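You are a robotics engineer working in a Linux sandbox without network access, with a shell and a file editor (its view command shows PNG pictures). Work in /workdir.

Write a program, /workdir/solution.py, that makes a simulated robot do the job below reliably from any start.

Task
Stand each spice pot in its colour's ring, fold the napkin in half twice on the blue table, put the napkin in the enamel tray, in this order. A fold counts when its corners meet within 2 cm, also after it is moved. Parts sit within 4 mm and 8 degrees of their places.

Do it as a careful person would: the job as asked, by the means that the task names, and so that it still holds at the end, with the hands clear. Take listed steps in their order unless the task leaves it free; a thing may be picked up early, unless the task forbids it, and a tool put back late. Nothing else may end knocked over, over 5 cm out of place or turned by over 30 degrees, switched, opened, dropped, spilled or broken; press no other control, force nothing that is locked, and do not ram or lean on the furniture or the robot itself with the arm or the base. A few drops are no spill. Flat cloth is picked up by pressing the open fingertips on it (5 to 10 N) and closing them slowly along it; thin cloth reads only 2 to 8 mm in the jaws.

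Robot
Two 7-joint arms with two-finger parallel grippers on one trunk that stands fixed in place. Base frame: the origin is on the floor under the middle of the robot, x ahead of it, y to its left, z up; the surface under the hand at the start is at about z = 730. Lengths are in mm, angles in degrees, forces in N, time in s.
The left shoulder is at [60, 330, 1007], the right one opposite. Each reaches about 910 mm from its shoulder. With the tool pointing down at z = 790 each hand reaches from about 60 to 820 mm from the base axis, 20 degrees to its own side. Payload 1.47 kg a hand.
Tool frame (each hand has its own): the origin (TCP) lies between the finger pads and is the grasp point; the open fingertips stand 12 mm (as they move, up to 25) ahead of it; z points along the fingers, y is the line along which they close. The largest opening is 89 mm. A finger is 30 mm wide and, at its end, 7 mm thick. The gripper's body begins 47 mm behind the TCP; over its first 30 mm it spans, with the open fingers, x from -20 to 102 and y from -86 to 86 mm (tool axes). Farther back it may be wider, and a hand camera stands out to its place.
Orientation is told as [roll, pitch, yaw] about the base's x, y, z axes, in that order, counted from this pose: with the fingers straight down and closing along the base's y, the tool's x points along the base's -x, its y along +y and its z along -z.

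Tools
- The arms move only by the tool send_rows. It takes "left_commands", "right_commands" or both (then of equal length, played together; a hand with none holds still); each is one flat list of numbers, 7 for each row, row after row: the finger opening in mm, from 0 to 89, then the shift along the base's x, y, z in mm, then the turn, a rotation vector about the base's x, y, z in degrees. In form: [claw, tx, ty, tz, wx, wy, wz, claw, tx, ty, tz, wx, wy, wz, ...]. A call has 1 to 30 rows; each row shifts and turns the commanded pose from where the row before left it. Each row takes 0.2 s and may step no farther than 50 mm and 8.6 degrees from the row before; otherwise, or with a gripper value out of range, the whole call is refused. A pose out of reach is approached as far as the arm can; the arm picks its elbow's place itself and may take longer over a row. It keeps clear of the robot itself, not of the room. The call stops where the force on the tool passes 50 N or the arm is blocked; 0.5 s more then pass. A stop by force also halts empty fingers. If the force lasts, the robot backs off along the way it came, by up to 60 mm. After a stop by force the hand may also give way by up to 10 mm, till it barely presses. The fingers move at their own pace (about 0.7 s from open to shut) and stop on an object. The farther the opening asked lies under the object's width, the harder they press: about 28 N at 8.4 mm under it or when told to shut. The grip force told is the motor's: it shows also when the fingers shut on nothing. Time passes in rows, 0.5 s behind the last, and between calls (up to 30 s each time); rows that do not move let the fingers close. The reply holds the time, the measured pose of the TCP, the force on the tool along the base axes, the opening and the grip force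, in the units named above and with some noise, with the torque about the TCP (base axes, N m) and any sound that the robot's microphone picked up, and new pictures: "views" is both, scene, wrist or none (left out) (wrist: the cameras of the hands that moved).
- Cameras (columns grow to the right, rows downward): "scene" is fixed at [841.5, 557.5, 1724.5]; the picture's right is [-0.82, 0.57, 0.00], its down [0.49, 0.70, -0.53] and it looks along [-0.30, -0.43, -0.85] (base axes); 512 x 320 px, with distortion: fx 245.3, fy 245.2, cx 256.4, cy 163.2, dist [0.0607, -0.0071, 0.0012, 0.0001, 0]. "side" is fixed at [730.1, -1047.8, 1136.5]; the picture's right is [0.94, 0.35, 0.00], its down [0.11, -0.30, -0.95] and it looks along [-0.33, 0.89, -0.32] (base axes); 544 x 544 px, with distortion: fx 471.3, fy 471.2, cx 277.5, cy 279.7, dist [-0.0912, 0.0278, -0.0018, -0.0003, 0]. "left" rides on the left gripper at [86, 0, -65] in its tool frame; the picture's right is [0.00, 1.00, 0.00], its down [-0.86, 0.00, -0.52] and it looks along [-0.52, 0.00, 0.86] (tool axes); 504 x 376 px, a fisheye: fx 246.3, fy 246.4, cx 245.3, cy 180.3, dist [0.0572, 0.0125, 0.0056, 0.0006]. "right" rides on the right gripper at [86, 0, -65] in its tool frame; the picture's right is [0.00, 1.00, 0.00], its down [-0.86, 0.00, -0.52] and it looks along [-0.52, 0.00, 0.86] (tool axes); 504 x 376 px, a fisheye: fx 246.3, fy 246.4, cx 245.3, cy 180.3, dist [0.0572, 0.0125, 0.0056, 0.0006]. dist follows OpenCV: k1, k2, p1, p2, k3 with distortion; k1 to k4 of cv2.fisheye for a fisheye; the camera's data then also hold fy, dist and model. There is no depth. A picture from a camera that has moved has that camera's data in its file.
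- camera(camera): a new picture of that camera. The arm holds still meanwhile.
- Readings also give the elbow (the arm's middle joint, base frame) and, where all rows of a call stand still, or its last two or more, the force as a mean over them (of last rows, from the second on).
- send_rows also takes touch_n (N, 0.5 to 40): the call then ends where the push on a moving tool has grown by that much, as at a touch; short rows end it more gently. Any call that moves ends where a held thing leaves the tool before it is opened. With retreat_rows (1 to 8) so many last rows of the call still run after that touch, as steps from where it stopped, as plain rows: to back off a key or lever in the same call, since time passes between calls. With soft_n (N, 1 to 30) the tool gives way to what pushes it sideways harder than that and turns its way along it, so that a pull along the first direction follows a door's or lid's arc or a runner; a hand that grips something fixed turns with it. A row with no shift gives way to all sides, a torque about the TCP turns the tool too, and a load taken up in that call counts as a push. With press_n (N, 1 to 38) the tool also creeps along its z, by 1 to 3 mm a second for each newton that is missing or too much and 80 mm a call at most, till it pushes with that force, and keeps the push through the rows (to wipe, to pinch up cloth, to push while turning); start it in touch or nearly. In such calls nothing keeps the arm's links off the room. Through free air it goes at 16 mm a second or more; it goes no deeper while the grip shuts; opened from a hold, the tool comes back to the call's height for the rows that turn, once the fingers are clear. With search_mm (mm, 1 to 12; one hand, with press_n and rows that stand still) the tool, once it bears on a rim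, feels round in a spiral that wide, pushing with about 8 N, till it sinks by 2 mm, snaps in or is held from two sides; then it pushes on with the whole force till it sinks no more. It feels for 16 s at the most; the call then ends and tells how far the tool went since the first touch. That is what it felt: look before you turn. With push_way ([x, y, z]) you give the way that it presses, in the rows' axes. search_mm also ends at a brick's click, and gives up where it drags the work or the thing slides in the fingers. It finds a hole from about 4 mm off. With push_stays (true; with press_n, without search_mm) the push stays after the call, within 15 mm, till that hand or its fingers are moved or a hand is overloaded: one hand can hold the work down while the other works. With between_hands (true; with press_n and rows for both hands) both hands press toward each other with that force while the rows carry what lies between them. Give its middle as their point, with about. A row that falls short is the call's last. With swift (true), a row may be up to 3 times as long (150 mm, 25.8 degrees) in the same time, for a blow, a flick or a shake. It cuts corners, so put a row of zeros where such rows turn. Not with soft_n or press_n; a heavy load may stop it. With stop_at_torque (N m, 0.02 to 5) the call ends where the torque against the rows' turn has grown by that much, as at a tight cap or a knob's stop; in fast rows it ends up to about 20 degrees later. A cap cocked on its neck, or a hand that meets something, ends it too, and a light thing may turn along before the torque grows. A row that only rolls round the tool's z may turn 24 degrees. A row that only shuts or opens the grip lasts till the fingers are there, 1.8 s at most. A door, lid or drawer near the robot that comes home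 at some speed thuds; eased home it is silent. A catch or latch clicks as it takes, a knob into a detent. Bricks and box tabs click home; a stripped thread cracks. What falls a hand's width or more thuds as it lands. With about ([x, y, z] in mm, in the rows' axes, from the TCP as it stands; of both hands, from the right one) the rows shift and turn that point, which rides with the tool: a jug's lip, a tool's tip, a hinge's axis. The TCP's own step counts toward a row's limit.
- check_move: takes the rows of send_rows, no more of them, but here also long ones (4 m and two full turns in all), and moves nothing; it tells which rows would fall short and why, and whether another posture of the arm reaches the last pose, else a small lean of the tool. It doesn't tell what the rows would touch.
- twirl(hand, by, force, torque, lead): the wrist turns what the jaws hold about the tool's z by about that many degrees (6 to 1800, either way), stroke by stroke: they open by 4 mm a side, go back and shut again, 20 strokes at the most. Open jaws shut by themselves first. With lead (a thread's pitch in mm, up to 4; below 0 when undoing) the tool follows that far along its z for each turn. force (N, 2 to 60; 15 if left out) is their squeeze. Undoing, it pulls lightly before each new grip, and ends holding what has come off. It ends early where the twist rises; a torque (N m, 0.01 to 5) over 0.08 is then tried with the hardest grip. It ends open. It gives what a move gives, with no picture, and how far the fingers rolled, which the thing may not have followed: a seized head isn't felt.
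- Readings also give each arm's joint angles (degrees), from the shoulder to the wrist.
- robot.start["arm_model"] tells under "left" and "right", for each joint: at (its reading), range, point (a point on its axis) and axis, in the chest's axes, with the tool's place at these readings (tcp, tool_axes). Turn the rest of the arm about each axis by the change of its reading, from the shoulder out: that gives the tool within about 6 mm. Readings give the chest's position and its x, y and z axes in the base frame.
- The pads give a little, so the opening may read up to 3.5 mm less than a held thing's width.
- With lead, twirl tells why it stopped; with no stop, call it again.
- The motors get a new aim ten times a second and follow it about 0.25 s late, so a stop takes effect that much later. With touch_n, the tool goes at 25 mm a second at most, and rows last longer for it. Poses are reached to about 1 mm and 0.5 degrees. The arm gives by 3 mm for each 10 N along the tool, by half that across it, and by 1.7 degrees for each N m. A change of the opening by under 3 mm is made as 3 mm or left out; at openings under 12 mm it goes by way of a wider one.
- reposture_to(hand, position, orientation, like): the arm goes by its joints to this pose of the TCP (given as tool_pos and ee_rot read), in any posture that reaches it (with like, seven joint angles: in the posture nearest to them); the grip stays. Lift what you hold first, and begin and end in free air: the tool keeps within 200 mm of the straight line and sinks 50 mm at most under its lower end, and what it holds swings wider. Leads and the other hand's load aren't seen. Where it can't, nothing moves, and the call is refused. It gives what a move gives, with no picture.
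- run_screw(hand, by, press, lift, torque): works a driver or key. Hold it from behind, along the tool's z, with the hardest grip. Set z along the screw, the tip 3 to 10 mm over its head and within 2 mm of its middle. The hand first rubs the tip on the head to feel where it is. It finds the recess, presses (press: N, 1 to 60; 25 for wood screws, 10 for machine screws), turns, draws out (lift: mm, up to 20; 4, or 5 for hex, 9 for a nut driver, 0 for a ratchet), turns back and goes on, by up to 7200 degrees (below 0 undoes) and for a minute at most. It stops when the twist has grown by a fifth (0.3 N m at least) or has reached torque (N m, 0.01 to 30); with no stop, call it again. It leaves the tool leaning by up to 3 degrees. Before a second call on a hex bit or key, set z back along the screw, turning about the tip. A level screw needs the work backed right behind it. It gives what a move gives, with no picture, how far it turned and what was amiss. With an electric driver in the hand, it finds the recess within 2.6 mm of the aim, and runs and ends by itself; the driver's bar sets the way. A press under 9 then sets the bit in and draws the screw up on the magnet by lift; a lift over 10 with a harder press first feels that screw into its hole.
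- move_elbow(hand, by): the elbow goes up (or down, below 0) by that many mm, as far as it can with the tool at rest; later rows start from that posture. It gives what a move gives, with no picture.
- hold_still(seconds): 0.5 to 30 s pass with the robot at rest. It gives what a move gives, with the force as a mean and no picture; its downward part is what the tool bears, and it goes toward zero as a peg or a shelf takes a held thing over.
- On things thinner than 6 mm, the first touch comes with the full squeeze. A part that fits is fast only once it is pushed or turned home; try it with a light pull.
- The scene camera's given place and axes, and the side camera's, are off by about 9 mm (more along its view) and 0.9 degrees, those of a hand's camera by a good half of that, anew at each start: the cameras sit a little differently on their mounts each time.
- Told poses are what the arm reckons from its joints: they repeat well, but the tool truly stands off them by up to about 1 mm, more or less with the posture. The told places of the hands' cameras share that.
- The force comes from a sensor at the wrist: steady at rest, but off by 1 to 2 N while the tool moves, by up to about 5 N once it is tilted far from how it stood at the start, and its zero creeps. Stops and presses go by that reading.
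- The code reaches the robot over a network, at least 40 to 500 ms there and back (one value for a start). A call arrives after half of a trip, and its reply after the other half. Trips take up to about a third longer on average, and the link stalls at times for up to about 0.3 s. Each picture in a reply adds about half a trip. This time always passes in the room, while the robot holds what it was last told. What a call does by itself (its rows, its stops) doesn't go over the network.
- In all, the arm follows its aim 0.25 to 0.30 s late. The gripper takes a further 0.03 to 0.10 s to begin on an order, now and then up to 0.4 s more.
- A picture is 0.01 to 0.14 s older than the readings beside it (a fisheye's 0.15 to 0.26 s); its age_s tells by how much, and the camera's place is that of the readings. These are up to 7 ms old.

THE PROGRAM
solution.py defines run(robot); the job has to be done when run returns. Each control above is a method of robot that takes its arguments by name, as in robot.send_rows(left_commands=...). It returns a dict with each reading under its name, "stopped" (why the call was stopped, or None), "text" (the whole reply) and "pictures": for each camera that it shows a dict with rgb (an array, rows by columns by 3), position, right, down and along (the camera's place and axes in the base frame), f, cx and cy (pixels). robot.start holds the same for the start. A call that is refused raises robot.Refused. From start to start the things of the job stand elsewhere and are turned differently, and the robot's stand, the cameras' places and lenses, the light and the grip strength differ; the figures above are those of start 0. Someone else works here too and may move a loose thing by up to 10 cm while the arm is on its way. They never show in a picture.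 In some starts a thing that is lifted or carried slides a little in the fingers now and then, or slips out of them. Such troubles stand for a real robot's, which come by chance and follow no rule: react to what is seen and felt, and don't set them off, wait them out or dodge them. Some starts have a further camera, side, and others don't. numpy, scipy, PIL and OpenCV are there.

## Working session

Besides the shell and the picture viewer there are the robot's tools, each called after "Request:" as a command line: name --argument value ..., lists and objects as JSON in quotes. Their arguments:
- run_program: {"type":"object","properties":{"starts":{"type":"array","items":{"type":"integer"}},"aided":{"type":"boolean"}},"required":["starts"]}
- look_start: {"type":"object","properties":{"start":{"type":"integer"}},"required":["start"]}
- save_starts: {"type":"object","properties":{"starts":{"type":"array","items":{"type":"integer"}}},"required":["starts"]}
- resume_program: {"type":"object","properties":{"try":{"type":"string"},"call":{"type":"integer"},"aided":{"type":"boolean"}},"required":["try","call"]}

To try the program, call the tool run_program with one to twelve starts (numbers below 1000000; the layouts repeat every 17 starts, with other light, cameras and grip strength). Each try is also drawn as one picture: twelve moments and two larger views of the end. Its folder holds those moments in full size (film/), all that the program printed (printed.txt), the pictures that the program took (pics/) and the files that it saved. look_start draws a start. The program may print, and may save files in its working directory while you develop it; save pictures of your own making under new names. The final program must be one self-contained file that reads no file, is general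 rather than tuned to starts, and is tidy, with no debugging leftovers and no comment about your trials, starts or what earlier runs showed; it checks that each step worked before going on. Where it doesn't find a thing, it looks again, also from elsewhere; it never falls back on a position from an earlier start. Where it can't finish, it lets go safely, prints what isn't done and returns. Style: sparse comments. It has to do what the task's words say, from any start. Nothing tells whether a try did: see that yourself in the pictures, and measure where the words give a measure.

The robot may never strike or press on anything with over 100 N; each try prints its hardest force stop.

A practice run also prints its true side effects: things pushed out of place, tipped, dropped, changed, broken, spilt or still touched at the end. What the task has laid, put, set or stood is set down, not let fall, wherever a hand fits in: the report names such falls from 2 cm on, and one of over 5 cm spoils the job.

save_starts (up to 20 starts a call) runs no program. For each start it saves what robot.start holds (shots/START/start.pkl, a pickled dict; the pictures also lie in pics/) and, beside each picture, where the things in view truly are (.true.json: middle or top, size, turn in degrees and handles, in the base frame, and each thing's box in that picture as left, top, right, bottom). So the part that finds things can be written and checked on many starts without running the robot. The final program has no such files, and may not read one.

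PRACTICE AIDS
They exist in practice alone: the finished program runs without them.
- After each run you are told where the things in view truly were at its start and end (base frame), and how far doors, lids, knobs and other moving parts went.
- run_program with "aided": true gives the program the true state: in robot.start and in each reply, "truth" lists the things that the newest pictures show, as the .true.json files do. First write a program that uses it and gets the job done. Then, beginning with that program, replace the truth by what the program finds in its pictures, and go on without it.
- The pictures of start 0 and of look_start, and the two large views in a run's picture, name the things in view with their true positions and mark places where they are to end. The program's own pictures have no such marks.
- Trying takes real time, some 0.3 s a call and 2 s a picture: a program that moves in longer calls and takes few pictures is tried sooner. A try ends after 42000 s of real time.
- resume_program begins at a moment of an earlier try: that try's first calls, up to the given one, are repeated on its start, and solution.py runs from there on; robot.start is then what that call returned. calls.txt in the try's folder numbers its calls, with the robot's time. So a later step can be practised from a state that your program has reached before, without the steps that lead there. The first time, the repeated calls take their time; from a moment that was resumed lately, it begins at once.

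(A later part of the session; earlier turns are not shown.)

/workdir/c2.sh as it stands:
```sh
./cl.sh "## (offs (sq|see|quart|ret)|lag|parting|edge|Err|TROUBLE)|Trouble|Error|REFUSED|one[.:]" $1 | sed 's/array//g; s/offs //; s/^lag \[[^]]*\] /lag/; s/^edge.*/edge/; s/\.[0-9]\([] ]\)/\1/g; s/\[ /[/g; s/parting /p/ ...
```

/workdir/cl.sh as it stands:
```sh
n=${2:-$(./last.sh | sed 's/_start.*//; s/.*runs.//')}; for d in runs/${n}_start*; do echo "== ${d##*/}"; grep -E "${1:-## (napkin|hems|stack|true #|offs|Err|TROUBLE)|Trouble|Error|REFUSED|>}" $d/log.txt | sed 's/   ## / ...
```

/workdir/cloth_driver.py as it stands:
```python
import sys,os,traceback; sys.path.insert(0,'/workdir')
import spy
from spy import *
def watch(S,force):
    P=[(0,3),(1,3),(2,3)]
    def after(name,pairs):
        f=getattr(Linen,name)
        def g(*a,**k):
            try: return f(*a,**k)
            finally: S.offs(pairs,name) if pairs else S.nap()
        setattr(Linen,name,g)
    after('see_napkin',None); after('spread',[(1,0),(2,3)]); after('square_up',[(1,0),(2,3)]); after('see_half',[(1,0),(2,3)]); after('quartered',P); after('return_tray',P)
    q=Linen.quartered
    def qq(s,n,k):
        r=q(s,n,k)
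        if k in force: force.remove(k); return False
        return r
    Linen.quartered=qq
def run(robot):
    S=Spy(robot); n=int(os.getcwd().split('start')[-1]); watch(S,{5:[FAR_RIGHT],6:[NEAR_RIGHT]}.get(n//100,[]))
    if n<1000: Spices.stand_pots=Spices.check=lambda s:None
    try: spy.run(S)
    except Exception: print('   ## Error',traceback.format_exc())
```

```bash
cd /workdir && cat m5_linen.py m6_cloth.py
```

```text
NAPKIN, PITCH, STRIPE = 340, 40, 10
TRAY, RIM, TRAY_FLOOR = 118, TABLE + 24, TABLE + 4


class Tray:
    """Its middle, and the heading from the wall that the left hand takes toward that middle."""

    def __init__(self, centre, angle):
        self.centre, self.angle = np.asarray(centre, float), angle

    def toward(self, direction):
        return way(heading(direction) - wrap(heading(direction) - self.angle, 90))

    def handle(self, z, opening=None):
        return at(self.centre - (TRAY - 1.5) * way(self.angle), z), facing(self.angle + 90), opening

    def inset(self, places):
        """How far inside the walls these places lie."""
        return TRAY - np.abs((places - self.centre) @ np.array([way(self.angle), way(self.angle + 90)]).T).max(-1)

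    def rim(self):
        """Points on the straight parts of the rim's outer edge, and their outward normals."""
        normals = np.repeat(way(self.angle + 90 * np.arange(4)).T, 11, 0)
        return self.centre + TRAY * normals + np.tile(np.linspace(-95, 95, 11), 4)[:, None] * across(normals.T).T, normals


def find_tray(view, guess, reach):
    """The tray within `reach` of the guess, or None."""
    places = guess.centre + grid(reach + 180, 3)
    tint, seen = view.read(view.tint, places, RIM), view.sees(places, RIM)
    warmth = tint[..., 0] - tint[..., 1]
    pale = np.float32(np.where(seen, (warmth > 0.2) & (warmth < 0.55), 0.5))
    best, offsets = (0, None), grid(175, 3)
    for angle in guess.angle + np.arange(-45, 45, 3):
        inset = Tray([0, 0], angle).inset(offsets)
        bands = [np.float32(abs(inset - depth) < 4) for depth in (5, -6)]
        fit = np.prod([cv2.filter2D(m, -1, band / band.sum())[60:-60, 60:-60] for m, band in zip((pale, 1 - pale), bands)], 0)
        if fit.max() > best[0]:
            best = fit.max(), Tray(places[60:-60, 60:-60].reshape(-1, 2)[fit.argmax()], angle)
    print("   ## tray fit", round(float(best[0]), 2))
    return settle_tray(view, best[1]) if best[0] > 0.45 else None


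def settle_tray(view, tray):
    steps = np.arange(-6, 6.1, 0.5)
    for _ in range(2):
        points, normals = tray.rim()
        tint = view.read(view.tint, points[:, None] + normals[:, None] * steps[:, None], RIM)
        warm = np.clip((tint[..., 0] - tint[..., 1] - 0.1) / 0.2, 0, 1)
        edges = points + normals * (12 * warm.mean(1) - 6)[:, None]
        clear = np.maximum(warm[:, 0] - warm[:, -1], 0) * view.sees(points, RIM)
        start = np.r_[tray.centre, tray.angle, 0]
        misses = lambda p: np.r_[(Tray(p[:2], p[2]).inset(edges) - p[3]) * clear, (p - start) * [0.1, 0.1, 0.1, 2]]
        pose = least_squares(misses, start, loss="cauchy").x
        tray = Tray(pose[:2], pose[2])
    return tray


def find_napkin(view, middle, reach, allowed, z=TABLE + 2, warmth=0.24, least=2000):
    """The napkin at the `allowed` places round `middle`, as if it lay at the height z; or None."""
    places = middle + grid(reach, 1)
    tint, seen = view.read(view.tint, places, z), view.sees(places, z)
    possible = seen & allowed(places) & (abs(tint[..., 1] + 0.1) < 0.3)
    red = ndi.binary_opening(possible & (tint[..., 0] > 0.58), iterations=2)
    cloth = possible & (tint[..., 0] - tint[..., 1] > warmth) & (ndi.distance_transform_edt(~red) < 32)
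    cloth |= ndi.binary_closing(red, iterations=7)
    labels, _ = ndi.label(ndi.binary_opening(cloth, iterations=2))
    counts = np.bincount(labels[red], minlength=2)[1:]
    return Napkin(places, tint[..., 0], ndi.binary_fill_holes(labels == 1 + counts.argmax()), seen) if counts.max() > least else None


class Napkin:
    """What a view shows of the napkin, on a grid of millimetres."""

    def __init__(self, places, red, mask, seen):
        self.places, self.red, self.mask = places, red, mask
        self.area, self.middle = mask.sum() / NAPKIN ** 2, places[mask].mean(0)
        self.whole = ndi.binary_erosion(seen, iterations=3)[mask].all()
        line = max(cv2.findContours(np.uint8(mask), cv2.RETR_EXTERNAL, cv2.CHAIN_APPROX_NONE)[0], key=len)[:, 0]
        self.outline = places[line[:, 1], line[:, 0]]

    def covers(self, places):
        return sample(np.float32(self.mask), (places - self.places[0, 0])[..., ::-1])

    def extreme(self, direction):
        reach = self.outline @ unit(direction)
        return np.average(self.outline, 0, np.exp(reach - reach.max())) + 2.5 * unit(direction)

    def corners(self):
        """Near left, far left, far right, near right."""
        angle = wrap(cv2.minAreaRect(np.float32(self.outline))[2], 90)
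        return np.array([self.extreme(way(angle + a)) for a in (135, 45, -45, -135)])

    def stripes(self, spot, angle, spread=20):
        """Clarity and wave vector of the stripes round `spot` that follow each other about along `angle`, and a point on one."""
        near = self.mask & (np.linalg.norm(self.places - spot, axis=-1) < 48)
        offsets, red = (self.places[near] - spot)[::3], self.red[near][::3]
        weights = np.exp(-(offsets ** 2).sum(1) / (2 * 26 ** 2))
        white = np.average(red, 0, weights) - red
        waves = np.array([way(angle + a) / pitch for a in range(-spread, spread + 1, 2) for pitch in range(PITCH - 5, PITCH + 3)])
        sums = np.exp(2j * np.pi * waves @ offsets.T) @ (weights * white) / np.sqrt(weights @ white ** 2 * weights.sum())
        k = np.abs(sums).argmax()
        return abs(sums[k]), waves[k], spot + waves[k] * np.angle(sums[k]) / (2 * np.pi * waves[k] @ waves[k])

    def parting(self, inward, hems):
        """How far lower layers stand out beyond the top layer's corner, from which both ways `inward` lead.

        The top layer's checks are followed into the corner; `hems` say how far from its edges the first stripes lie."""
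        tip = self.extreme(-inward.sum(0))
        spot, rim = tip + 62 * inward.sum(0), self.outline[np.linalg.norm(self.outline - tip, axis=1) < 30]
        near = ndi.binary_erosion(self.mask, iterations=2) & (np.linalg.norm(self.places - tip, axis=-1) < 125)
        places, red = self.places[near][::5], self.red[near][::5]
        red = np.interp(red, np.percentile(red, [15, 85]), [0, 1])
        _, waves, points = map(np.array, zip(*(self.stripes(spot, heading(d)) for d in inward)))

        def weave(places, bend):
            a, b = ((places - spot) / 45).T
            return (PITCH * (places @ waves.T - (waves * points).sum(1)) + hems
                    + np.stack([a ** 0, a, b, a * a, a * b, b * b], -1) @ bend.reshape(6, 2))

        def misfit(bend):
            beside = np.abs(wrap(weave(places, bend) - hems, PITCH)) - STRIPE / 2 - 0.7
            return (0.5 + 0.5 * np.tanh(beside / 2.5)).prod(1) - red

        bend = np.zeros(12)
        for margin in (38, 28, 18, 10, 4, 4):
            bend[:2] -= PITCH * np.round((weave(rim, bend).min(0) + 12) / PITCH)
            used = (weave(places, bend).min(1) > margin) & (weave(places, bend).max(1) < 76 + margin)
            bend = least_squares(lambda b: np.r_[misfit(b)[used], 0.3 * b[2:]], bend).x
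        wrong = used & (np.abs(misfit(bend)) > 0.5)
        broken = max((wrong & border).sum() / max((used & border).sum(), 1) for border in weave(places, bend).T < 38)
        print("   ## parting", -weave(rim, bend).min(0), round(100 * broken))
        return PITCH if broken > 0.07 else norm(np.minimum(weave(rim, bend).min(0), 0))

    def sides(self):
        """Left, far, right, near."""
        corners = self.corners()
        return np.linalg.norm(corners - np.roll(corners, -1, 0), axis=1)

    def flat(self):
        return self.area > 0.92 and self.sides().min() > NAPKIN - 28

    def points(self):
        """The outline's sharp points, each with how much it looks like one of the napkin's own corners."""
        found, patch = [], grid(40, 4).reshape(-1, 2)
        patch = patch[np.linalg.norm(patch, axis=1) < 42]
        tips = [self.extreme(d) for d in circle(36)]
        for point in sorted(tips, key=lambda p: self.covers(p + patch).mean()):
            if all(norm(point - other) > 60 for _, other in found):
                cloth = self.covers(point + patch)
                inward = unit(cloth @ patch)
                sides = [self.stripes(point + 45 * inward, heading(inward) + a, 30) for a in (-45, 45)]
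                wedge = np.all([patch @ wave > 0 for _, wave, _ in sides], 0)
                overlap = (wedge * cloth).sum() / np.maximum(wedge, cloth).sum()
                found.append((overlap * min(sides[0][0], sides[1][0], 0.38) / 0.38, point))
        return found

    def hold(self, corner, inward):
        """The place and closing direction nearest to a corner at which both fingers stand on the cloth."""
        spots, choices = corner + grid(66, 2).reshape(-1, 2), []
        for twist in (0, -12, 12, -25, 25, -40, 40):
            closing = way(heading(inward) + twist)
            fingers = [[side * depth * closing + w * across(closing) for depth in (23, 31) for w in (-10, 0, 10)] for side in (-1, 1)]
            cover = self.covers(spots[:, None] + np.reshape(fingers, (-1, 2))).mean(1)
            cost = np.linalg.norm(spots - corner, axis=1) + abs(twist) / 4 + 150 * (1 - cover)
            choices.append((cost.min(), spots[cost.argmin()], closing))
        return min(choices, key=lambda choice: choice[0])[1:]
ELBOW, COURSE = 140, 56
DEEP, MARGIN, FLAP = 44, 12, 55
OUT = np.array([1.0, 0.0])
DESCENT = ((156, 92), (86, 92), (36, 58), (8, 36), (0, 28), (0, 19), (0, 11))
ASTRAY = "a hand could not get over the napkin"


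class Cloth:
    """Two-handed work on the napkin. Pairs of points list the left hand's first."""

    def __init__(self, rig):
        self.rig = rig

    def holds(self, hands=HANDS):
        return all(0.5 < self.rig.gap(h) < 16 for h in hands)

    def span(self):
        return norm(self.fingertips("left") - self.fingertips("right"))

    def middle(self):
        return (self.fingertips("left") + self.fingertips("right")) / 2

    def fingertips(self, hand):
        return (self.rig.place(hand) + self.rig.axes(hand)[:, 2] * reach_of_tips(0))[:2]

    def hover(self, spots, angles, opening):
        """Both hands come to stand over their spots."""
        rig, z = self.rig, TABLE + 110
        rig.rise(HANDS)
        if any(norm(self.fingertips(h) - s) > 90 or abs(wrap(heading(rig.axes(h)[:, 0]) - a)) > 45
               for h, s, a in zip(HANDS, spots, angles)):
            if abs(wrap(angles[0])) < 45:
                self.line_up(spots, angles, z + 30)
            else:
                if norm(rig.place("right")[:2] - spots[0]) < 260:
                    rig.rest("right")
                for hand, spot, angle in zip(HANDS, [spots[0], spots[1] - [0, 60]], angles):
                    need(rig.swing(hand, *rig.reaching(hand, spot, z + 30, angle)[:2]), ASTRAY)
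        need(rig.move({h: [rig.reaching(h, s, z, a, opening)] for h, s, a in zip(HANDS, spots, angles)}), ASTRAY)

    def line_up(self, spots, angles, z):
        """One hand behind the other: the left elbow must stand outward to pass over the right wrist."""
        rig = self.rig
        rig.rest("right")
        need(rig.swing("left", *tips(spots[0], z, angles[0])[:2], elbow=ELBOW), ASTRAY)
        need(rig.swing("right", *tips([spots[1][0], min(spots[1][1] - 200, -100)], z, angles[1])[:2], wrist=-100), ASTRAY)

    def close(self, pose, opening, floor, force):
        """Presses the open fingertips down and shuts them slowly; pose(k, width) is hand k's pose."""
        rig = self.rig
        above = {h: [(pose(k, opening)[0] + UP * (floor + d), pose(k, opening)[1], opening) for d in (40, 3)]
                 for k, h in enumerate(HANDS)}
        need(rig.move(above), "the fingers could not be set on the napkin")
        for push in sorted({min(force, 9), force}):
            rig.rows({h: [[opening, *STILL]] * 4 for h in HANDS}, press_n=push)
        widths = np.linspace(opening, 16, int(round((opening - 16) / 6)) + 1)
        rows = {h: [] for h in HANDS}
        for k, hand in enumerate(HANDS):
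            rows[hand] += [row(pose(k, wide), pose(k, narrow)) for wide, narrow in zip(widths, widths[1:])]
            drift = (pose(k, 10)[0] - pose(k, 16)[0]) * [1, 1, 0]
            rows[hand] += [[0, *drift, 0, 0, 0]] * 2 + [[0, *STILL]] * 6
        rig.rows(rows, press_n=force)
        rig.rows({h: [[0, 0, 0, 1.8, 0, 0, 0]] * 4 + [[0, *STILL]] * 3 for h in HANDS})  # the fingers jam while they bear
        need(self.holds(), "a pinch caught no cloth")

    def pinch(self, spots, inward, opening=46, floor=TABLE + 1, lean=0, force=8):
        """Both fingers of each hand stand on the cloth and close along `inward`."""
        angles = [heading(across(n) * np.sign(across(n) @ (s - np.mean(spots, 0)))) for s, n in zip(spots, inward)]
        self.hover(spots, angles, opening)
        self.close(lambda k, width: tips(spots[k], width / 2 * np.sin(np.radians(lean)), angles[k], width,
                                         lean, heading(inward[k])), opening, floor, force)

    def scoop(self, ends, inward):
        """One finger pins the doubled cloth inside its edge, the other brings both layers' edges in from outside."""
        along = unit(ends[0] - ends[1])
        pins = [end - SIDE[h] * MARGIN * along + DEEP * inward for h, end in zip(HANDS, ends)]
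        angles, opening, step = [heading(along), heading(-along)], DEEP + 11, 1.65

        def pose(k, width):
            lean = np.degrees(np.arcsin(step / (max(width, 16) + 7)))
            return tips(pins[k] - inward * width / 2, step / 2, angles[k], width, lean, heading(inward))

        self.hover([p - inward * opening / 2 for p in pins], angles, opening)
        self.close(pose, opening, TABLE + 1, 9)

    def abreast(self, hand, span, middle, z, angle, opening=0):
        """A hand's pose, `angle` being the heading from the right hand to the left."""
        return self.rig.reaching(hand, middle + SIDE[hand] * span / 2 * way(angle), z, angle + 90 - 90 * SIDE[hand], opening)

    def travel(self, path, span, step):
        return self.rig.move({h: [self.abreast(h, span, *stop) for stop in path] for h in HANDS}, step=step)

    def carry(self, path, span, step=25):
        moved = self.travel(path, span, step)
        need(self.holds(), "the napkin slipped from the fingers")
        need(moved, "the hands were stopped while carrying the napkin")

    def tauten(self):
        apart = at(unit(self.fingertips("left") - self.fingertips("right")), 0) * 3
        count = int(np.clip((NAPKIN - self.span()) / 6, 1, 30))
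        self.rig.rows({h: [[0, *(SIDE[h] * apart), 0, 0, 0]] * count for h in HANDS}, touch_n=2)
        need(self.holds(), "the napkin slipped from the fingers")
        return self.span() - 3

    def lay(self, end, ahead, length):
        """Hangs the held edge out taut and draws the cloth down along `ahead`, until the hands are low over `end`."""
        start = end - ahead * (length + 15)
        self.carry([(start - 20 * ahead, TABLE + length + 26, 90)], self.span(), step=45)
        span = self.tauten()
        stops = [(-25, length + 4), (30, length - 24), (length - 25, 40), (length + 22, 30)]
        self.carry([(start + s * ahead, TABLE + z, 90) for s, z in stops], span, step=35)
        return span

    def drop_edge(self, end, ahead, span):
        """Lets go of an edge that was laid down turned over."""
        rig = self.rig
        self.carry([(end + 15 * ahead, TABLE + 12, 90)], span)
        rig.grip(HANDS, 50)
        rig.move({h: [(rig.place(h) + at(20 * ahead, 60),)] for h in HANDS})

    def smooth_edge(self, end, forward, span):
        """Lets go of an edge by undoing its pinches on the table."""
        rig = self.rig
        self.carry([(end, TABLE + 2, 90)], span, step=10)
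        rig.rows({h: [[0, *STILL]] * 3 for h in HANDS}, press_n=8)
        widths = [0, *range(12, 43, 6)]
        rig.rows({h: [[b, forward * (b - a) / 2, SIDE[h] * (b - a) / 6, reach_of_tips(b) - reach_of_tips(a), 0, 0, 0]
                      for a, b in zip(widths, widths[1:])] + [[widths[-1], *STILL]] for h in HANDS}, press_n=8)
        rig.rows({h: [[widths[-1], 0, 0, dz, 0, 0, 0] for dz in (10, 30, 30)] for h in HANDS})

    def stretch(self, ends, inward, shifts):
        """Presses the ends of an edge flat and draws them along the table by `shifts`."""
        rig, along = self.rig, unit(ends[0] - ends[1])
        spots = [end - SIDE[h] * 14 * along + 21 * inward for h, end in zip(HANDS, ends)]
        angles = [heading(along), heading(-along)]
        self.hover(spots, angles, 24)
        need(rig.move({h: [tips(s, TABLE + z, a, 24) for z in (40, 6)] for h, s, a in zip(HANDS, spots, angles)}), ASTRAY)
        rig.rows({h: [[24, *STILL]] * 5 for h in HANDS}, press_n=7)
        rig.rows({h: [[24, *(shift / 6), 0, 0, 0, 0]] * 6 + [[24, *STILL]] * 8 for h, shift in zip(HANDS, shifts)}, press_n=9)
        rig.rows({h: [[24, 0, 0, dz, 0, 0, 0] for dz in (10, 40, 40)] for h in HANDS})

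    def double(self, ends, crease, ahead):
        """Lifts the cloth by the ends of its middle line till its halves hang together, and lays it down so."""
        along, end = unit(ends[0] - ends[1]), crease - 36 * ahead
        self.pinch([ends[0] - 14 * along, ends[1] + 14 * along], [across(along)] * 2)
        self.carry([(self.middle(), TABLE + 175, heading(along))], self.span(), 35)
        self.drop_edge(end, ahead, self.lay(end, ahead, 149))

    def arc(self, landing, angle):
        """The way of a turned edge from its highest point down to `landing`."""
        return [(landing + s * way(angle + 90), TABLE + z, angle) for s, z in DESCENT]

    def raise_edge(self, ends):
        """Takes the left edge, which lies between `ends`, and begins to turn it over; gives the hands' span."""
        angle = heading(ends[0] - ends[1])
        self.scoop(ends, way(angle - 90))
        start, span = self.middle(), self.span()
        self.carry([(start + s * way(angle - 90), TABLE + z, angle) for s, z in ((8, 21), (33, 55))], span)
        return span

    def sweep_edge(self, ahead, span):
        """Lets go of a turned edge, sweeps its flap over and strokes it out."""
        middle, angle = self.middle(), heading(self.fingertips("left") - self.fingertips("right"))
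        sweep = [(6, 0, 12), (12, 0, 24), (20, 8, 24), (50, 8, 24), (55, 50, 24), (-26, 50, 24), (-26, -3, 24)]
        for stops in (sweep[:2], sweep[2:]):
            self.travel([(middle + ahead * s, TABLE + 9 + dz, angle, width) for s, dz, width in stops], span, 20)
        self.stroke_out(ahead)

    def stroke_out(self, ahead):
        """One finger pins the cloth while the other strokes the edge out."""
        rig, widths = self.rig, np.arange(24, 79, 6)
        rig.rows({h: [[24, *STILL]] * 4 for h in HANDS}, press_n=8)
        rig.rows({h: [[b, *(ahead * (b - a) / 2), reach_of_tips(b) - reach_of_tips(a), 0, 0, 0]
                      for a, b in zip(widths, widths[1:])] + [[widths[-1], *STILL]] * 10 for h in HANDS}, press_n=8)
        rig.rows({h: [[widths[-1], 0, 0, dz, 0, 0, 0] for dz in (10, 30, 40)] for h in HANDS})

    def lay_alone(self, hand, middle):
        """One hand lays what it holds across the table."""
        rig = self.rig
        rig.move({hand: [rig.reaching(hand, middle + [0, SIDE[hand] * y], TABLE + z, SIDE[hand] * 90)
                         for y, z in ((-130, 340), (-60, 280), (130, 40), (150, 8))]}, step=35)

    def squeeze(self, corner, out, floor):
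        """The left fingers stand on either side of a corner that points along `out`, and gather it; gives their place and heading."""
        rig, spot = self.rig, corner - 25 * way(out)
        angle = rig.bearing("left", spot) + 50 + wrap(out - rig.bearing("left", spot) - 50, 180)
        poses = [tips(spot, floor, angle, width) for width in np.linspace(84, 16, 12)]
        rig.rise(["left"])
        need(rig.swing("left", poses[0][0] + 120 * UP, poses[0][1]) and rig.go("left", poses[0][0] + 32 * UP, *poses[0][1:])
             and rig.go("left", poses[0][0] + 4 * UP, touch_n=5), ASTRAY)
        rig.rows({"left": [[84, *STILL]] * 5}, press_n=4)
        rig.rows({"left": [row(a, b) for a, b in zip(poses, poses[1:])] + [[0, *STILL]] * 8}, press_n=4)
        rig.rows({"left": [[0, 0, 0, 1, 0, 0, 0]] * 4 + [[0, *STILL]] * 3})
        need(self.holds(["left"]), "a pinch caught no cloth")
        return spot, angle

    def drag_in(self, corner, out, tray):
        """Draws the folded napkin by its closed corner over a corner of the tray, its loose corners trailing."""
        rig, outside = self.rig, tray.inset(corner) < 0
        spot, angle = self.squeeze(corner, out, TABLE if outside else TRAY_FLOOR)
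        course = COURSE - wrap(COURSE - tray.angle - 45, 90)
        twist, ahead = wrap(course - out), way(course)
        path = [tips(spot + 20 * way(course + twist / 4), TABLE + 15, angle + twist / 4),
                tips(spot + 60 * way(course + twist / 8), RIM + 12, angle + twist * 2 / 3)] * int(outside)
        path += [tips(tray.centre + s * ahead, RIM + z, angle + twist) for s, z in ((-150, 18), (0, 16), (70, -4), (95, -17))
                 if s > min((spot - tray.centre) @ ahead, 90)]
        need(rig.move({"left": path}, step=12) and self.holds(["left"]), "the napkin slipped from the fingers")
        rig.rows({"left": [[width, *STILL] for width in (15, 30, 45)] + [[45, 0, 0, 30, 0, 0, 0]] * 3})
```

```bash
cd /workdir && cat m7_job.py m8_run.py unfold_driver.py
```

```text
NEAR_LEFT, FAR_LEFT, FAR_RIGHT, NEAR_RIGHT = range(4)
MEET, PATIENCE = 20, 1100
SIGNS = np.array([[1, -1], [-1, -1], [-1, 1], [1, 1]])


class Linen:
    """Takes the napkin from the tray, spreads and folds it near the table's edge, and puts it back."""

    def __init__(self, rig, eyes, stand):
        self.rig, self.eyes, self.cloth, self.stand = rig, eyes, Cloth(rig), stand[:2]
        self.tray = self.home = None
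        self.done, self.side = 0, -1

    def look(self, spot, distance=440):
        """A view of this spot; a near one is from straight above."""
        self.rig.rest("right")
        self.rig.rise(["left"])
        if self.rig.claw["left"] != OPEN:
            self.rig.grip(["left"], OPEN)
        slant, tilt = (26, 0) if distance > 380 else (15, 15)
        return self.eyes.look("left", at(spot, TABLE), distance, -self.rig.bearing("left", spot), slant, tilt)

    def survey(self):
        """Finds the table's edges and the tray, and chooses where to work."""
        eyes = self.eyes
        for view in filter(None, (self.look(spot, 400) for spot in [(380, 50), (380, 420), (580, 300)])):
            eyes.chart(view)
        labels, _ = ndi.label(ndi.binary_opening(eyes.bare, iterations=2))
        top = eyes.places[labels == 1 + np.bincount(labels.ravel())[1:].argmax()]
        self.edge, self.left = np.sort(top[:, 0])[60] + 5, np.sort(top[:, 1])[-40] - 5
        clear = STAND + 35 + NAPKIN / 2
        if self.stand[1] + clear > 175:
            self.push_stand(40)
        middle = max(self.stand[1] + clear, min(35, self.left - 485))
        self.centre = np.array([max(250, self.edge + 25) + NAPKIN / 2, middle])
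        self.see_tray(Tray([580, 290], -90))
        print("   ## plan", self.edge, self.left, self.centre)

    def push_stand(self, by):
        """Makes room: eases the spice stand to the right with two fingertips."""
        rig, start = self.rig, self.stand + [0, STAND + 20]
        poses = [tips(start - [0, s], TABLE + z, 90, 50, 8, -90) for s, z in ((0, 130), (0, 30), (0, 4), (by + 9, 4), (by, 4), (by, 130))]
        if rig.swing("left", *poses[0][:2]) and rig.move({"left": poses[1:3]}, touch_n=4):
            rig.move({"left": poses[3:]}, step=8)
            self.stand = self.stand - [0, by]

    def see_tray(self, guess):
        for shift in ([0, 0], [-120, 0], [100, 100], [0, -180]):
            view = self.look(guess.centre + shift, 400)
            if found := view and find_tray(view, guess, 210):
                self.tray = found
                print("   ## tray", found.centre, found.angle)
                return view
        raise Trouble("the tray was not found")

    def take_tray(self):
        """The left hand takes the tray by a wall."""
        rig = self.rig
        for _ in range(5):
            guess = self.tray
            rig.rise(["left"])
            need(rig.swing("left", *guess.handle(RIM + 150)[:2]), "the hand could not get over the tray")
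            self.tray = find_tray(self.eyes.view("left"), guess, 110)
            if self.tray is None:
                self.see_tray(guess)
            elif norm(self.tray.centre - guess.centre) < 25:
                print("   ## tray", self.tray.centre, self.tray.angle)
                if rig.move({"left": [self.tray.handle(RIM + 46, 24)]}) and rig.move({"left": [self.tray.handle(RIM + 14)]}, touch_n=6):
                    rig.grip(["left"], 0)
                    if 1.5 < rig.gap("left") < 9:
                        return
                rig.grip(["left"], 24)
                rig.rise(["left"])
                rig.grip(["left"], OPEN)
        raise Trouble("the fingers did not get round the tray's wall")

    def slide_tray(self, end):
        """Slides the tray to `end`, turning it well clear of the table's edges; gives a view of it there."""
        rig = self.rig
        for _ in range(4):
            self.take_tray()
            self.home, tray = self.home or self.tray, self.tray
            path = [end]
            if abs(end.angle - tray.angle) > 25:
                x, y = (tray.centre + end.centre) / 2
                path.insert(0, Tray([max(x, self.edge + 180), min(y, self.left - 170)], (tray.angle + end.angle) / 2 - 10))
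            rig.move({"left": [pose.handle(RIM + 14.5) for pose in path]}, step=20)
            axes = rig.axes("left")
            angle = tray.angle + wrap(heading(axes[:, 0]) - 90 - tray.angle)
            rig.grip(["left"], 24)
            view = self.see_tray(Tray(rig.place("left")[:2] + TRAY * way(angle), angle))
            if norm(self.tray.centre - end.centre) < 12 and abs(self.tray.angle - end.angle) < 6:
                return view
        raise Trouble("the tray did not follow the hand")

    def on_table(self, places):
        return ((places[..., 0] > self.edge + 6) & (places[..., 1] < self.left - 6) & (self.tray.inset(places) < -3)
                & (np.linalg.norm(places - self.stand, axis=-1) > STAND + 8))

    def see_napkin(self, spot=None, distance=440):
        """The napkin as it lies on the table, or None."""
        spot = self.centre if spot is None else spot
        for _ in range(3):
            view = self.look(spot, distance)
            napkin = view and find_napkin(view, spot, 300, self.on_table)
            if not napkin or napkin.whole:
                break
            spot = napkin.middle
        print("   ## napkin", napkin and (round(napkin.area, 2), napkin.whole, napkin.corners().round().astype(int).tolist()))
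        return napkin

    def lift_out(self):
        """Brings the tray near, takes the napkin by its near corners and draws it out onto the table."""
        cloth = self.cloth
        view = self.slide_tray(Tray([self.edge + 140, min(max(385, self.centre[1] + 280), 430, self.left - 175)], -180))
        tray = self.tray
        napkin = find_napkin(view, tray.centre, 150, lambda places: tray.inset(places) > -5, TRAY_FLOOR + 2, 0.5)
        need(napkin, "the napkin was not found")
        axes = np.array([way(tray.angle), way(tray.angle - 90)])
        corners = [axes @ (napkin.extreme([1, SIDE[h]] @ axes) - tray.centre) for h in HANDS]
        print("   ## in tray", np.array(corners).round().tolist(), napkin.area)
        spots = [tray.centre + [min(u - 31, 77), SIDE[h] * np.clip(SIDE[h] * v - 14, 66, 92)] @ axes for h, (u, v) in zip(HANDS, corners)]
        cloth.pinch(spots, [-axes[0]] * 2, 42, TRAY_FLOOR + 1, lean=3, force=9)
        middle, span = cloth.middle(), cloth.span()
        cloth.carry([(middle, TABLE + 85, 90)], span, 45)
        cloth.carry([(middle + [20, -40], TABLE + 250, 90), (middle + [30, -140], TABLE + 330, 90)], span + 50 * (napkin.area > 0.33), 45)
        end = np.array([self.centre[0] + 145, max(min(self.centre[1], tray.centre[1] - TRAY - 175), self.stand[1] + STAND + 192)])
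        cloth.drop_edge(end, OUT, cloth.lay(end, OUT, 300))
        self.side = -1

    def best_edge(self, napkin, side):
        """The two corners to lift next, the left first: the napkin's own if they show, and rather those on this `side` along x."""
        choices = []
        for (score, left), (other, right) in permutations(napkin.points(), 2):
            skew, inward = abs(wrap(heading(left - right) - 90)), across(unit(right - left))
            inward *= np.sign(inward @ (napkin.middle - left))
            if skew < 60 and 150 < norm(left - right) < NAPKIN + 12:
                beyond = max(((left - napkin.outline) @ inward).max() - 25, 0)
                choices.append((score + other + 0.5 * (inward[0] * side < 0) - skew / 90 - beyond / 100, left, right, inward))
        need(choices, "no edge of the napkin could be taken")
        return max(choices, key=lambda choice: choice[0])[1:]

    def lay_again(self, napkin):
        """Lifts the napkin by one edge and lays it out."""
        cloth = self.cloth
        *corners, inward = self.best_edge(napkin, self.side)
        spots, closings = zip(*(napkin.hold(corner, inward) for corner in corners))
        print("   ## edge", np.array(corners).round().tolist(), np.array(spots).round().tolist(), [round(heading(c)) for c in closings])
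        cloth.pinch(spots, closings)
        side, angle, middle, span = -np.sign(inward[0]), heading(spots[0] - spots[1]), cloth.middle(), cloth.span() - 10
        end = self.centre + [130 if side > 0 else -117, 0]
        cloth.carry([(middle, TABLE + 50, angle), ((middle + end - [side * 309, 0]) / 2, TABLE + 200, (angle + 90) / 2)], span, 45)
        cloth.smooth_edge(end, side, cloth.lay(end, side * OUT, 294))
        self.side = -side

    def spread(self):
        """Leaves the napkin flat and square to the table, and the tray out of its way."""
        for _ in range(9):
            napkin, clear = self.see_napkin(), self.centre[1] + NAPKIN / 2 + TRAY + 45
            if not napkin:
                self.lift_out()
            elif self.tray.centre[1] < clear - 8:
                self.slide_tray(Tray([self.edge + 140, clear + 5], -180))
            elif napkin.flat() and np.abs(np.abs(napkin.corners() - self.centre) - NAPKIN / 2).max() < 45:
                return napkin
            else:
                self.lay_again(napkin)
        raise Trouble("the napkin could not be spread out")

    def inward(self, corners, k):
        """The two square ways into the napkin from corner k: along x, then along y."""
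        ahead = unit(corners[FAR_LEFT] + corners[FAR_RIGHT] - corners[NEAR_LEFT] - corners[NEAR_RIGHT])
        ahead = unit(ahead + across(unit(corners[NEAR_RIGHT] + corners[FAR_RIGHT] - corners[NEAR_LEFT] - corners[FAR_LEFT])))
        return np.array([ahead, across(ahead)]) * SIGNS[k][:, None]

    def see_hems(self, napkin):
        """Notes for each corner of the flat napkin how far from its two edges the first stripes lie."""
        corners, even, votes = napkin.corners(), NAPKIN % PITCH / 2, 0
        for k, corner in enumerate(corners):
            inward = self.inward(corners, k)
            hems = [d @ (napkin.stripes(corner + 42 * inward.sum(0), heading(d))[2] - corner) for d in inward]
            votes += SIGNS[k] * wrap(np.array(hems) - even, PITCH)
        print("   ## hems", votes / 4)
        self.hems = even + STRIPE / 2 * SIGNS * np.sign(votes)

    def parting(self, napkin, k, hems):
        return napkin.parting(self.inward(napkin.corners(), k), hems)

    def see_lag(self, inward):
        """While the turned edge is held low: how far short of the corner ahead the left hand's corner would fall."""
        view, tip = self.eyes.view("left"), self.cloth.fingertips("left")
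        below = find_napkin(view, tip - 50 * inward[1], 65, lambda p: self.on_table(p) & ((tip - p) @ inward[1] > 10), least=50)
        above = find_napkin(view, tip + [-30, 100] @ inward, 110, lambda p: self.on_table(p) & ((p - tip) @ inward[1] > 10), TABLE + 7, least=500)
        if not (below and above):
            return np.array([0, -25])  # the fingers hide that corner
        corner, stripe = below.extreme(-inward.sum(0)), above.stripes(tip + [8, 30] @ inward, heading(inward[1]), 10)[2]
        short = inward @ (tip - corner) - [MARGIN - 2, DEEP]
        rough = (short[1] + 2 * ((above.outline - corner) @ inward[1]).max() - NAPKIN - 26) / 2
        short[1] = rough + wrap(inward[1] @ (stripe - corner) - self.hems[NEAR_LEFT, 1] - rough, PITCH)
        print("   ## lag", corner, inward @ (tip - corner), short, round(rough))
        return short

    def slack(self, napkin):
        """How far each corner of the flat napkin must be drawn for it to lie square and without puckers."""
        corners, shifts = napkin.corners(), np.zeros((4, 2))
        ahead, left = axes = self.inward(corners, NEAR_RIGHT)
        places = corners @ left
        shifts[:, 1] = (places.max() + places.min()) / 2 - SIGNS[:, 1] * (NAPKIN / 2 + 1) - places
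        for side in ([NEAR_LEFT, FAR_LEFT], [NEAR_RIGHT, FAR_RIGHT]):
            middle = corners[side].mean(0) + 14 * SIGNS[side[0], 1] * left
            off = wrap(ahead @ (napkin.stripes(middle, heading(ahead))[2] - middle) + NAPKIN / 2 - self.hems[side[0], 0], PITCH)
            shifts[side, 0] = -SIGNS[side, 0] * np.clip(NAPKIN / 2 - 3 - np.abs((corners[side] - middle) @ ahead - off), 0, 20)
        return shifts @ axes

    def square_up(self, napkin):
        self.see_hems(napkin)
        for leeway in (8, 13):
            for ends in ([NEAR_LEFT, NEAR_RIGHT], [FAR_LEFT, FAR_RIGHT]):
                corners, shifts = napkin.corners(), self.slack(napkin)[ends]
                print("   ## shifts", shifts.round().astype(int).tolist())
                if np.abs(shifts).max() > leeway:
                    self.cloth.stretch(corners[ends], self.inward(corners, ends[0])[0], shifts)
                    napkin = self.see_napkin()
                    need(napkin and napkin.flat(), "the napkin does not lie flat")
        return napkin

    def fold_once(self):
        corners = self.square_up(self.spread()).corners()
        self.cloth.double([corners[:2].mean(0), corners[2:].mean(0)], self.centre - [140, 0], -OUT)
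        self.side = 1

    def see_half(self):
        napkin = self.see_napkin(self.centre - [55, 0], 360)
        print("   ## half", napkin and napkin.sides())
        self.insist(napkin and np.abs(napkin.sides() - [168, 340] * 2).max() < 20
                    and max(self.parting(napkin, k, self.hems[k]) for k in (FAR_LEFT, FAR_RIGHT)) < MEET,
                    "the first fold's corners do not meet")
        return napkin

    def insist(self, good, what):
        """Unless all is good, the folding begins anew."""
        self.done *= bool(good)
        need(good, what)

    def quartered(self, napkin, k):
        """Whether the napkin is folded twice with its corners together at the outline's corner k."""
        print("   ## quarter", napkin.sides())
        return (130 < napkin.sides().min() and napkin.sides().max() < 190
                and self.parting(napkin, k, self.hems[NEAR_LEFT, ::1 if k == FAR_RIGHT else -1]) < MEET)

    def fold_again(self):
        cloth, napkin = self.cloth, self.see_half()
        corners = napkin.corners()
        back, left = inward = self.inward(corners, FAR_RIGHT)
        span = cloth.raise_edge(corners[FAR_LEFT] + np.outer([0, 166], back))
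        landing, path = corners[FAR_RIGHT] + [MARGIN + 5 + span / 2, FLAP] @ inward, []
        for _ in range(4):
            arc = cloth.arc(landing, heading(-back))
            cloth.carry(path + arc, span)
            short = self.see_lag(inward)
            if np.abs(short).max() < 4:
                break
            landing, path = landing - np.clip(0.85 * short, -25, 25) @ inward, arc[3::-1]
        cloth.sweep_edge(-left, span)
        napkin = self.see_napkin(landing + 30 * left, 260)
        self.insist(napkin and self.quartered(napkin, FAR_RIGHT), "the second fold's corners do not meet")
        self.tip = napkin.corners()[NEAR_LEFT]

    def see_tip(self):
        """Notes where the folded napkin's closed corner is; gives the way it points."""
        view = self.look(self.tip, 400)
        napkin = view and find_napkin(view, self.tip, 270, lambda p: self.on_table(p) | (self.tray.inset(p) > -4), TABLE + 4, 0.5)
        need(napkin, "the napkin was not found")
        corners = napkin.corners()
        k = np.linalg.norm(corners - self.tip, axis=1).argmin()
        self.tip = corners[k]
        return heading(corners[k] - corners[k - 2])

    def put_in(self):
        if self.tray.inset(self.tip) < 65 and (self.tip - self.tray.centre) @ way(COURSE) < 0:
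            self.slide_tray(Tray(self.tip + 275 * way(COURSE), COURSE - 225))
        out = self.see_tip()
        try:
            self.cloth.drag_in(self.tip, out, self.tray)
        finally:
            if self.rig.place("left")[2] < RIM + 50:
                self.tip = self.cloth.fingertips("left") + 15 * way(COURSE)

    def set_down(self):
        """Leaves the hands empty and clear; a napkin that still hangs from one is laid on the table first."""
        rig = self.rig
        holders = [h for h in HANDS if self.cloth.holds([h]) and rig.place(h)[2] > TABLE + 130][:1]
        for hand in sorted(HANDS, key=lambda h: h in holders):
            if hand in holders:
                rig.rest(HANDS[hand == "left"])
                self.cloth.lay_alone(hand, self.centre)
            elif self.cloth.holds([hand]):
                rig.go(hand, at(rig.place(hand), min(rig.place(hand)[2], TABLE + 40)), touch_n=3)
            rig.grip([hand], max(rig.claw[hand], 35))
            rig.rise([hand])

    def check(self):
        self.see_tray(self.tray)
        view = self.look(self.tray.centre, 260)
        napkin = view and find_napkin(view, self.tray.centre, 200, lambda places: self.tray.inset(places) > -60, TRAY_FLOOR + 4, 0.5)
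        self.insist(napkin and self.tray.inset(napkin.outline).min() > -5, "the napkin does not lie within the tray")
        self.insist(self.quartered(napkin, NEAR_RIGHT), "the napkin's corners have drifted apart in the tray")

    def fold_and_put_away(self):
        self.survey()
        steps, end = [self.fold_once, self.fold_again, self.put_in, self.check], self.rig.state["t"] + PATIENCE
        while self.done < len(steps):
            try:
                steps[self.done]()
                self.done += 1
            except Trouble as trouble:
                print("Trouble:", trouble)
                self.set_down()
                need(self.rig.state["t"] < end, f"the napkin is not folded in the tray: {trouble}")

    def return_tray(self):
        if self.home:
            self.slide_tray(self.home)
def run(robot):
    rig, undone = Rig(robot), []
    eyes = Eyes(rig)
    spices = Spices(rig, eyes)

    def attempt(step):
        try:
            step()
            return True
        except (Trouble, robot.Refused) as trouble:
            undone.append(str(trouble))
            return False

    if attempt(spices.calibrate):
        standing = attempt(spices.stand_pots)
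        linen = Linen(rig, eyes, spices.stand)
        attempt(linen.fold_and_put_away)
        attempt(linen.return_tray)
        if standing:
            attempt(spices.check)
    else:
        undone.append("neither the pots nor the napkin were touched")
    for hand in HANDS:
        rig.rest(hand)
    print("Not done: " + "; ".join(undone) if undone else "Done.")
import sys,os,traceback; sys.path.insert(0,'/workdir')
import spy
from spy import *
from cloth_driver import watch
def run(robot):
    S=Spy(robot); n=int(os.getcwd().split('start')[-1]); watch(S,[])
    g=Rig(S); e=Eyes(g); sp=Spices(g,e); sp.calibrate(); L=Linen(g,e,sp.stand); c=L.cloth
    try:
        L.survey(); L.fold_once()
        try: L.fold_again()
        except Trouble as t: print('Trouble',t); L.set_down()
        nap=L.see_napkin(L.centre-[55,80],360); C=nap.corners(); back,left=inward=L.inward(C,FAR_RIGHT); a=heading(-back)
        c.pinch([C[FAR_RIGHT]+[16,34]@inward,C[NEAR_RIGHT]+[-16,34]@inward],[left]*2,floor=TABLE+4)
        start,span=c.middle(),c.span()
        c.carry([(start+s*left,TABLE+z,a) for s,z in ((5,30),(40,80),(120,105),(200,80),(245,35),(255,11))],span)
        c.sweep_edge(left,span)
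        nap=L.see_napkin(L.centre-[55,0],360); C=nap.corners(); ends=C[[NEAR_LEFT,NEAR_RIGHT]]; ahead=across(unit(ends[1]-ends[0]))
        print('   ## variant',n%2)
        if n%2:
            along=unit(ends[0]-ends[1]); c.pinch([ends[0]-14*along+30*ahead,ends[1]+14*along+30*ahead],[ahead]*2,floor=TABLE+2)
            c.carry([(c.middle(),TABLE+175,heading(along))],c.span(),35); end=L.centre+[70,0]
            c.drop_edge(end,OUT,c.lay(end,OUT,180)); L.side=-1
        else:
            c.scoop(ends,ahead); c.carry([(c.middle(),TABLE+175,heading(ends[0]-ends[1]))],c.span(),35); end=L.centre-[70,0]
            c.drop_edge(end,-OUT,c.lay(end,-OUT,149)); L.side=1
        for _ in range(4):
            nap=L.see_napkin()
            if nap.flat(): print('   ## flat'); break
            L.lay_again(nap)
        else: L.see_napkin()
    except Exception: print('   ## Error',traceback.format_exc())
```

```bash
cd /workdir && ./c2.sh 116; echo; for s in 704 701 705; do echo "=== $s"; grep -A14 "## Error" runs/116_start$s/log.txt | cut -c1-170; done
```

```text
== 116_start700; edge; square_up #139 [[337,-7,0],[337,-3,0]] max 483; p[1 13] 0; p[0 1] 0; see_half #160 [[5,-16,1],[5,-9,0]] max 349; lag[7 50] [-2 -9. ] 1; lag[4 59] [-5 2] 7; lag[9 60] [-0 -1] 8; p[6 20] 2; quartered #186 [[-1,3,15],[-6,-6,1],[1,-10,0]] max 20; Trouble the second fold's corners do not meet; edge; 
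== 116_start701; edge; square_up #131 [[336,-5,0],[332,-2,2]] max 480; p[1 13] 0; p[0 1] 0; see_half #152 [[5,-14,0],[0,-8,3]] max 348; lag[-0 38. ] [-10 -11] -13; lag[15 60] [5 6] 8; lag[1 51. ] [-8 2] 2; lag[9 59] [-0 5] 6; p[2 17] 3; quartered #180 [[8,10,2],[-5,-11,2],[0,-9,1]] max 25; edge; edge; Error Traceback (most recent call last):; spy.Trouble: a pinch caught no cloth; 
== 116_start702; edge; square_up #113 [[329,-7,0],[331,-4,0]] max 477; p[1 16] 0; p[1 1] 0; see_half #134 [[5,-17,-1],[0,-7,1]] max 349; lag[17 46] [7 7] 7; lag[9 42] [-0 1] 3; p[13 8] 0; quartered #158 [[-8,-7,2],[-4,-5,1],[1,-9,0]] max 11; edge; edge; 
== 116_start703; edge; square_up #111 [[332,-6,0],[331,-3,0]] max 477; p[0 14] 0; p[0 0] 0; see_half #132 [[5,-15,1],[1,-3,0]] max 345; lag[11 47] [1 27] 23; lag[10 24] [0 3] -6; p[30 8] 16; quartered #156 [[-92,99,2],[6,4,2],[0,-6,1]] max 140; Trouble the second fold's corners do not meet; edge; 
== 116_start704; edge; Error Traceback (most recent call last):; spy.Trouble: a pinch caught no cloth; 
== 116_start705; 27 reposture_to REFUSED it found no way there; nothing moved; edge; edge; square_up #162 [[338,-17,0],[323,-1,13]] max 465; p[1 17] 0; p[2 1] 0; see_half #183 [[5,-18,-1],[10,1,16]] max 336; lag[9 57] [-0 9] 15; lag[9 47] [-0 -0] 3; p[2 7] 0; quartered #207 [[16,-4,5],[13,-5,4],[11,-12,5]] max 17; edge; edge; Error Traceback (most recent call last):; spy.Trouble: a pinch caught no cloth; 
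== 116_start706; edge; square_up #134 [[339,0,0],[334,2,0]] max 482; p[-0 12] 0; p[0 -0] 0; see_half #155 [[4,-14,1],[1,-6,0]] max 347; lag[17 46] [7 -3] 7; lag[8 55] [-1 16] 7; lag[6 43] [-3 -4] 3; lag[9 47] [-0 -3] 6; p[-5 0] 9; quartered #183 [[-9,65,3],[-1,-5,2],[1,-7,0]] max 73; Trouble the second fold's corners do not meet; edge; 
== 116_start707; edge; square_up #125 [[336,-4,0],[333,-2,0]] max 479; p[1 11] 0; p[-0 -0] 0; see_half #146 [[4,-14,1],[2,-6,1]] max 346; lag[12 45] [2 -1] 3; 167 reposture_to REFUSED it found no way there; nothing moved; Trouble the second fold's corners do not meet; edge; 
== 116_start708; edge; square_up #121 [[336,-3,0],[337,1,3]] max 483; p[1. 16] 0; p[1 1] 0; see_half #142 [[6,-19,1],[5,-7,3]] max 348; lag[11 53] [1 3] 15; p[2 6] 0; quartered #164 [[6,-2,2],[2,-5,2],[4,-8,1]] max 9; edge; edge; edge; 
== 116_start709; edge; square_up #119 [[330,-11,0],[335,-6,0]] max 477; p[1 10] 0; p[0 1] 0; see_half #140 [[4,-11,1],[1,-1,0]] max 342; lag[14 42] [4 -9] -8; lag[13 47] [3 7] -1; lag[11 35] [1 -5] -11; lag[7 42] [-2 2] -6; p[2. 8] 0; quartered #168 [[1,1,7],[3,-1,7],[0,-2,0]] max 8; edge; edge; edge; edge; 
== 116_start710; edge; square_up #125 [[338,-5,0],[336,1,13]] max 482; p[3 17] 0; p[1 1] 0; see_half #146 [[5,-18,-2],[1,-7,14]] max 347; lag[2 46] [-7 -11] 0; lag[3 59] [-6 -6] 8; lag[9 68] [-0 7] 22; lag[11. 59] [1. -2] 10; p[15 1] 0; quartered #174 [[-16,-12,4],[-10,0,4],[-1,-11,7]] max 20; edge; edge; edge; edge; 
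== 116_start711; edge; square_up #139 [[335,0,0],[336,6,9]] max 479; p[1. 10] 0; p[-0 1. ] 0; see_half #160 [[10,-13,-2],[7,-3,9]] max 343; lag[9 43] [-0 -37] -23; lag[9 74] [-0 -1] 14; p[7 19] 8; quartered #184 [[-3,0,5],[7,-9,7],[8,-3,6]] max 14; Trouble the second fold's corners do not meet; 203 reposture_to REFUSED it found no way there; nothing moved; edge; edge; edge; 
=== 704
   ## Error Traceback (most recent call last):
  File "solution.py", line 9, in run
    L.survey(); L.fold_once()
                ~~~~~~~~~~~^^
  File "lib", line 1496, in fold_once
  File "/workdir/cloth_driver.py", line 9, in g
    try: return f(*a,**k)
                ~^^^^^^^^
  File "lib", line 1435, in spread
  File "lib", line 1417, in lay_again
  File "lib", line 1128, in pinch
  File "lib", line 1122, in close
  File "lib", line 78, in need
spy.Trouble: a pinch caught no cloth

=== 701
   ## Error Traceback (most recent call last):
  File "solution.py", line 29, in run
    L.lay_again(nap)
    ~~~~~~~~~~~^^^^^
  File "lib", line 1417, in lay_again
  File "lib", line 1128, in pinch
  File "lib", line 1122, in close
  File "lib", line 78, in need
spy.Trouble: a pinch caught no cloth

=== 705
   ## Error Traceback (most recent call last):
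  File "solution.py", line 29, in run
    L.lay_again(nap)
    ~~~~~~~~~~~^^^^^
  File "lib", line 1417, in lay_again
  File "lib", line 1128, in pinch
  File "lib", line 1122, in close
  File "lib", line 78, in need
spy.Trouble: a pinch caught no cloth
```

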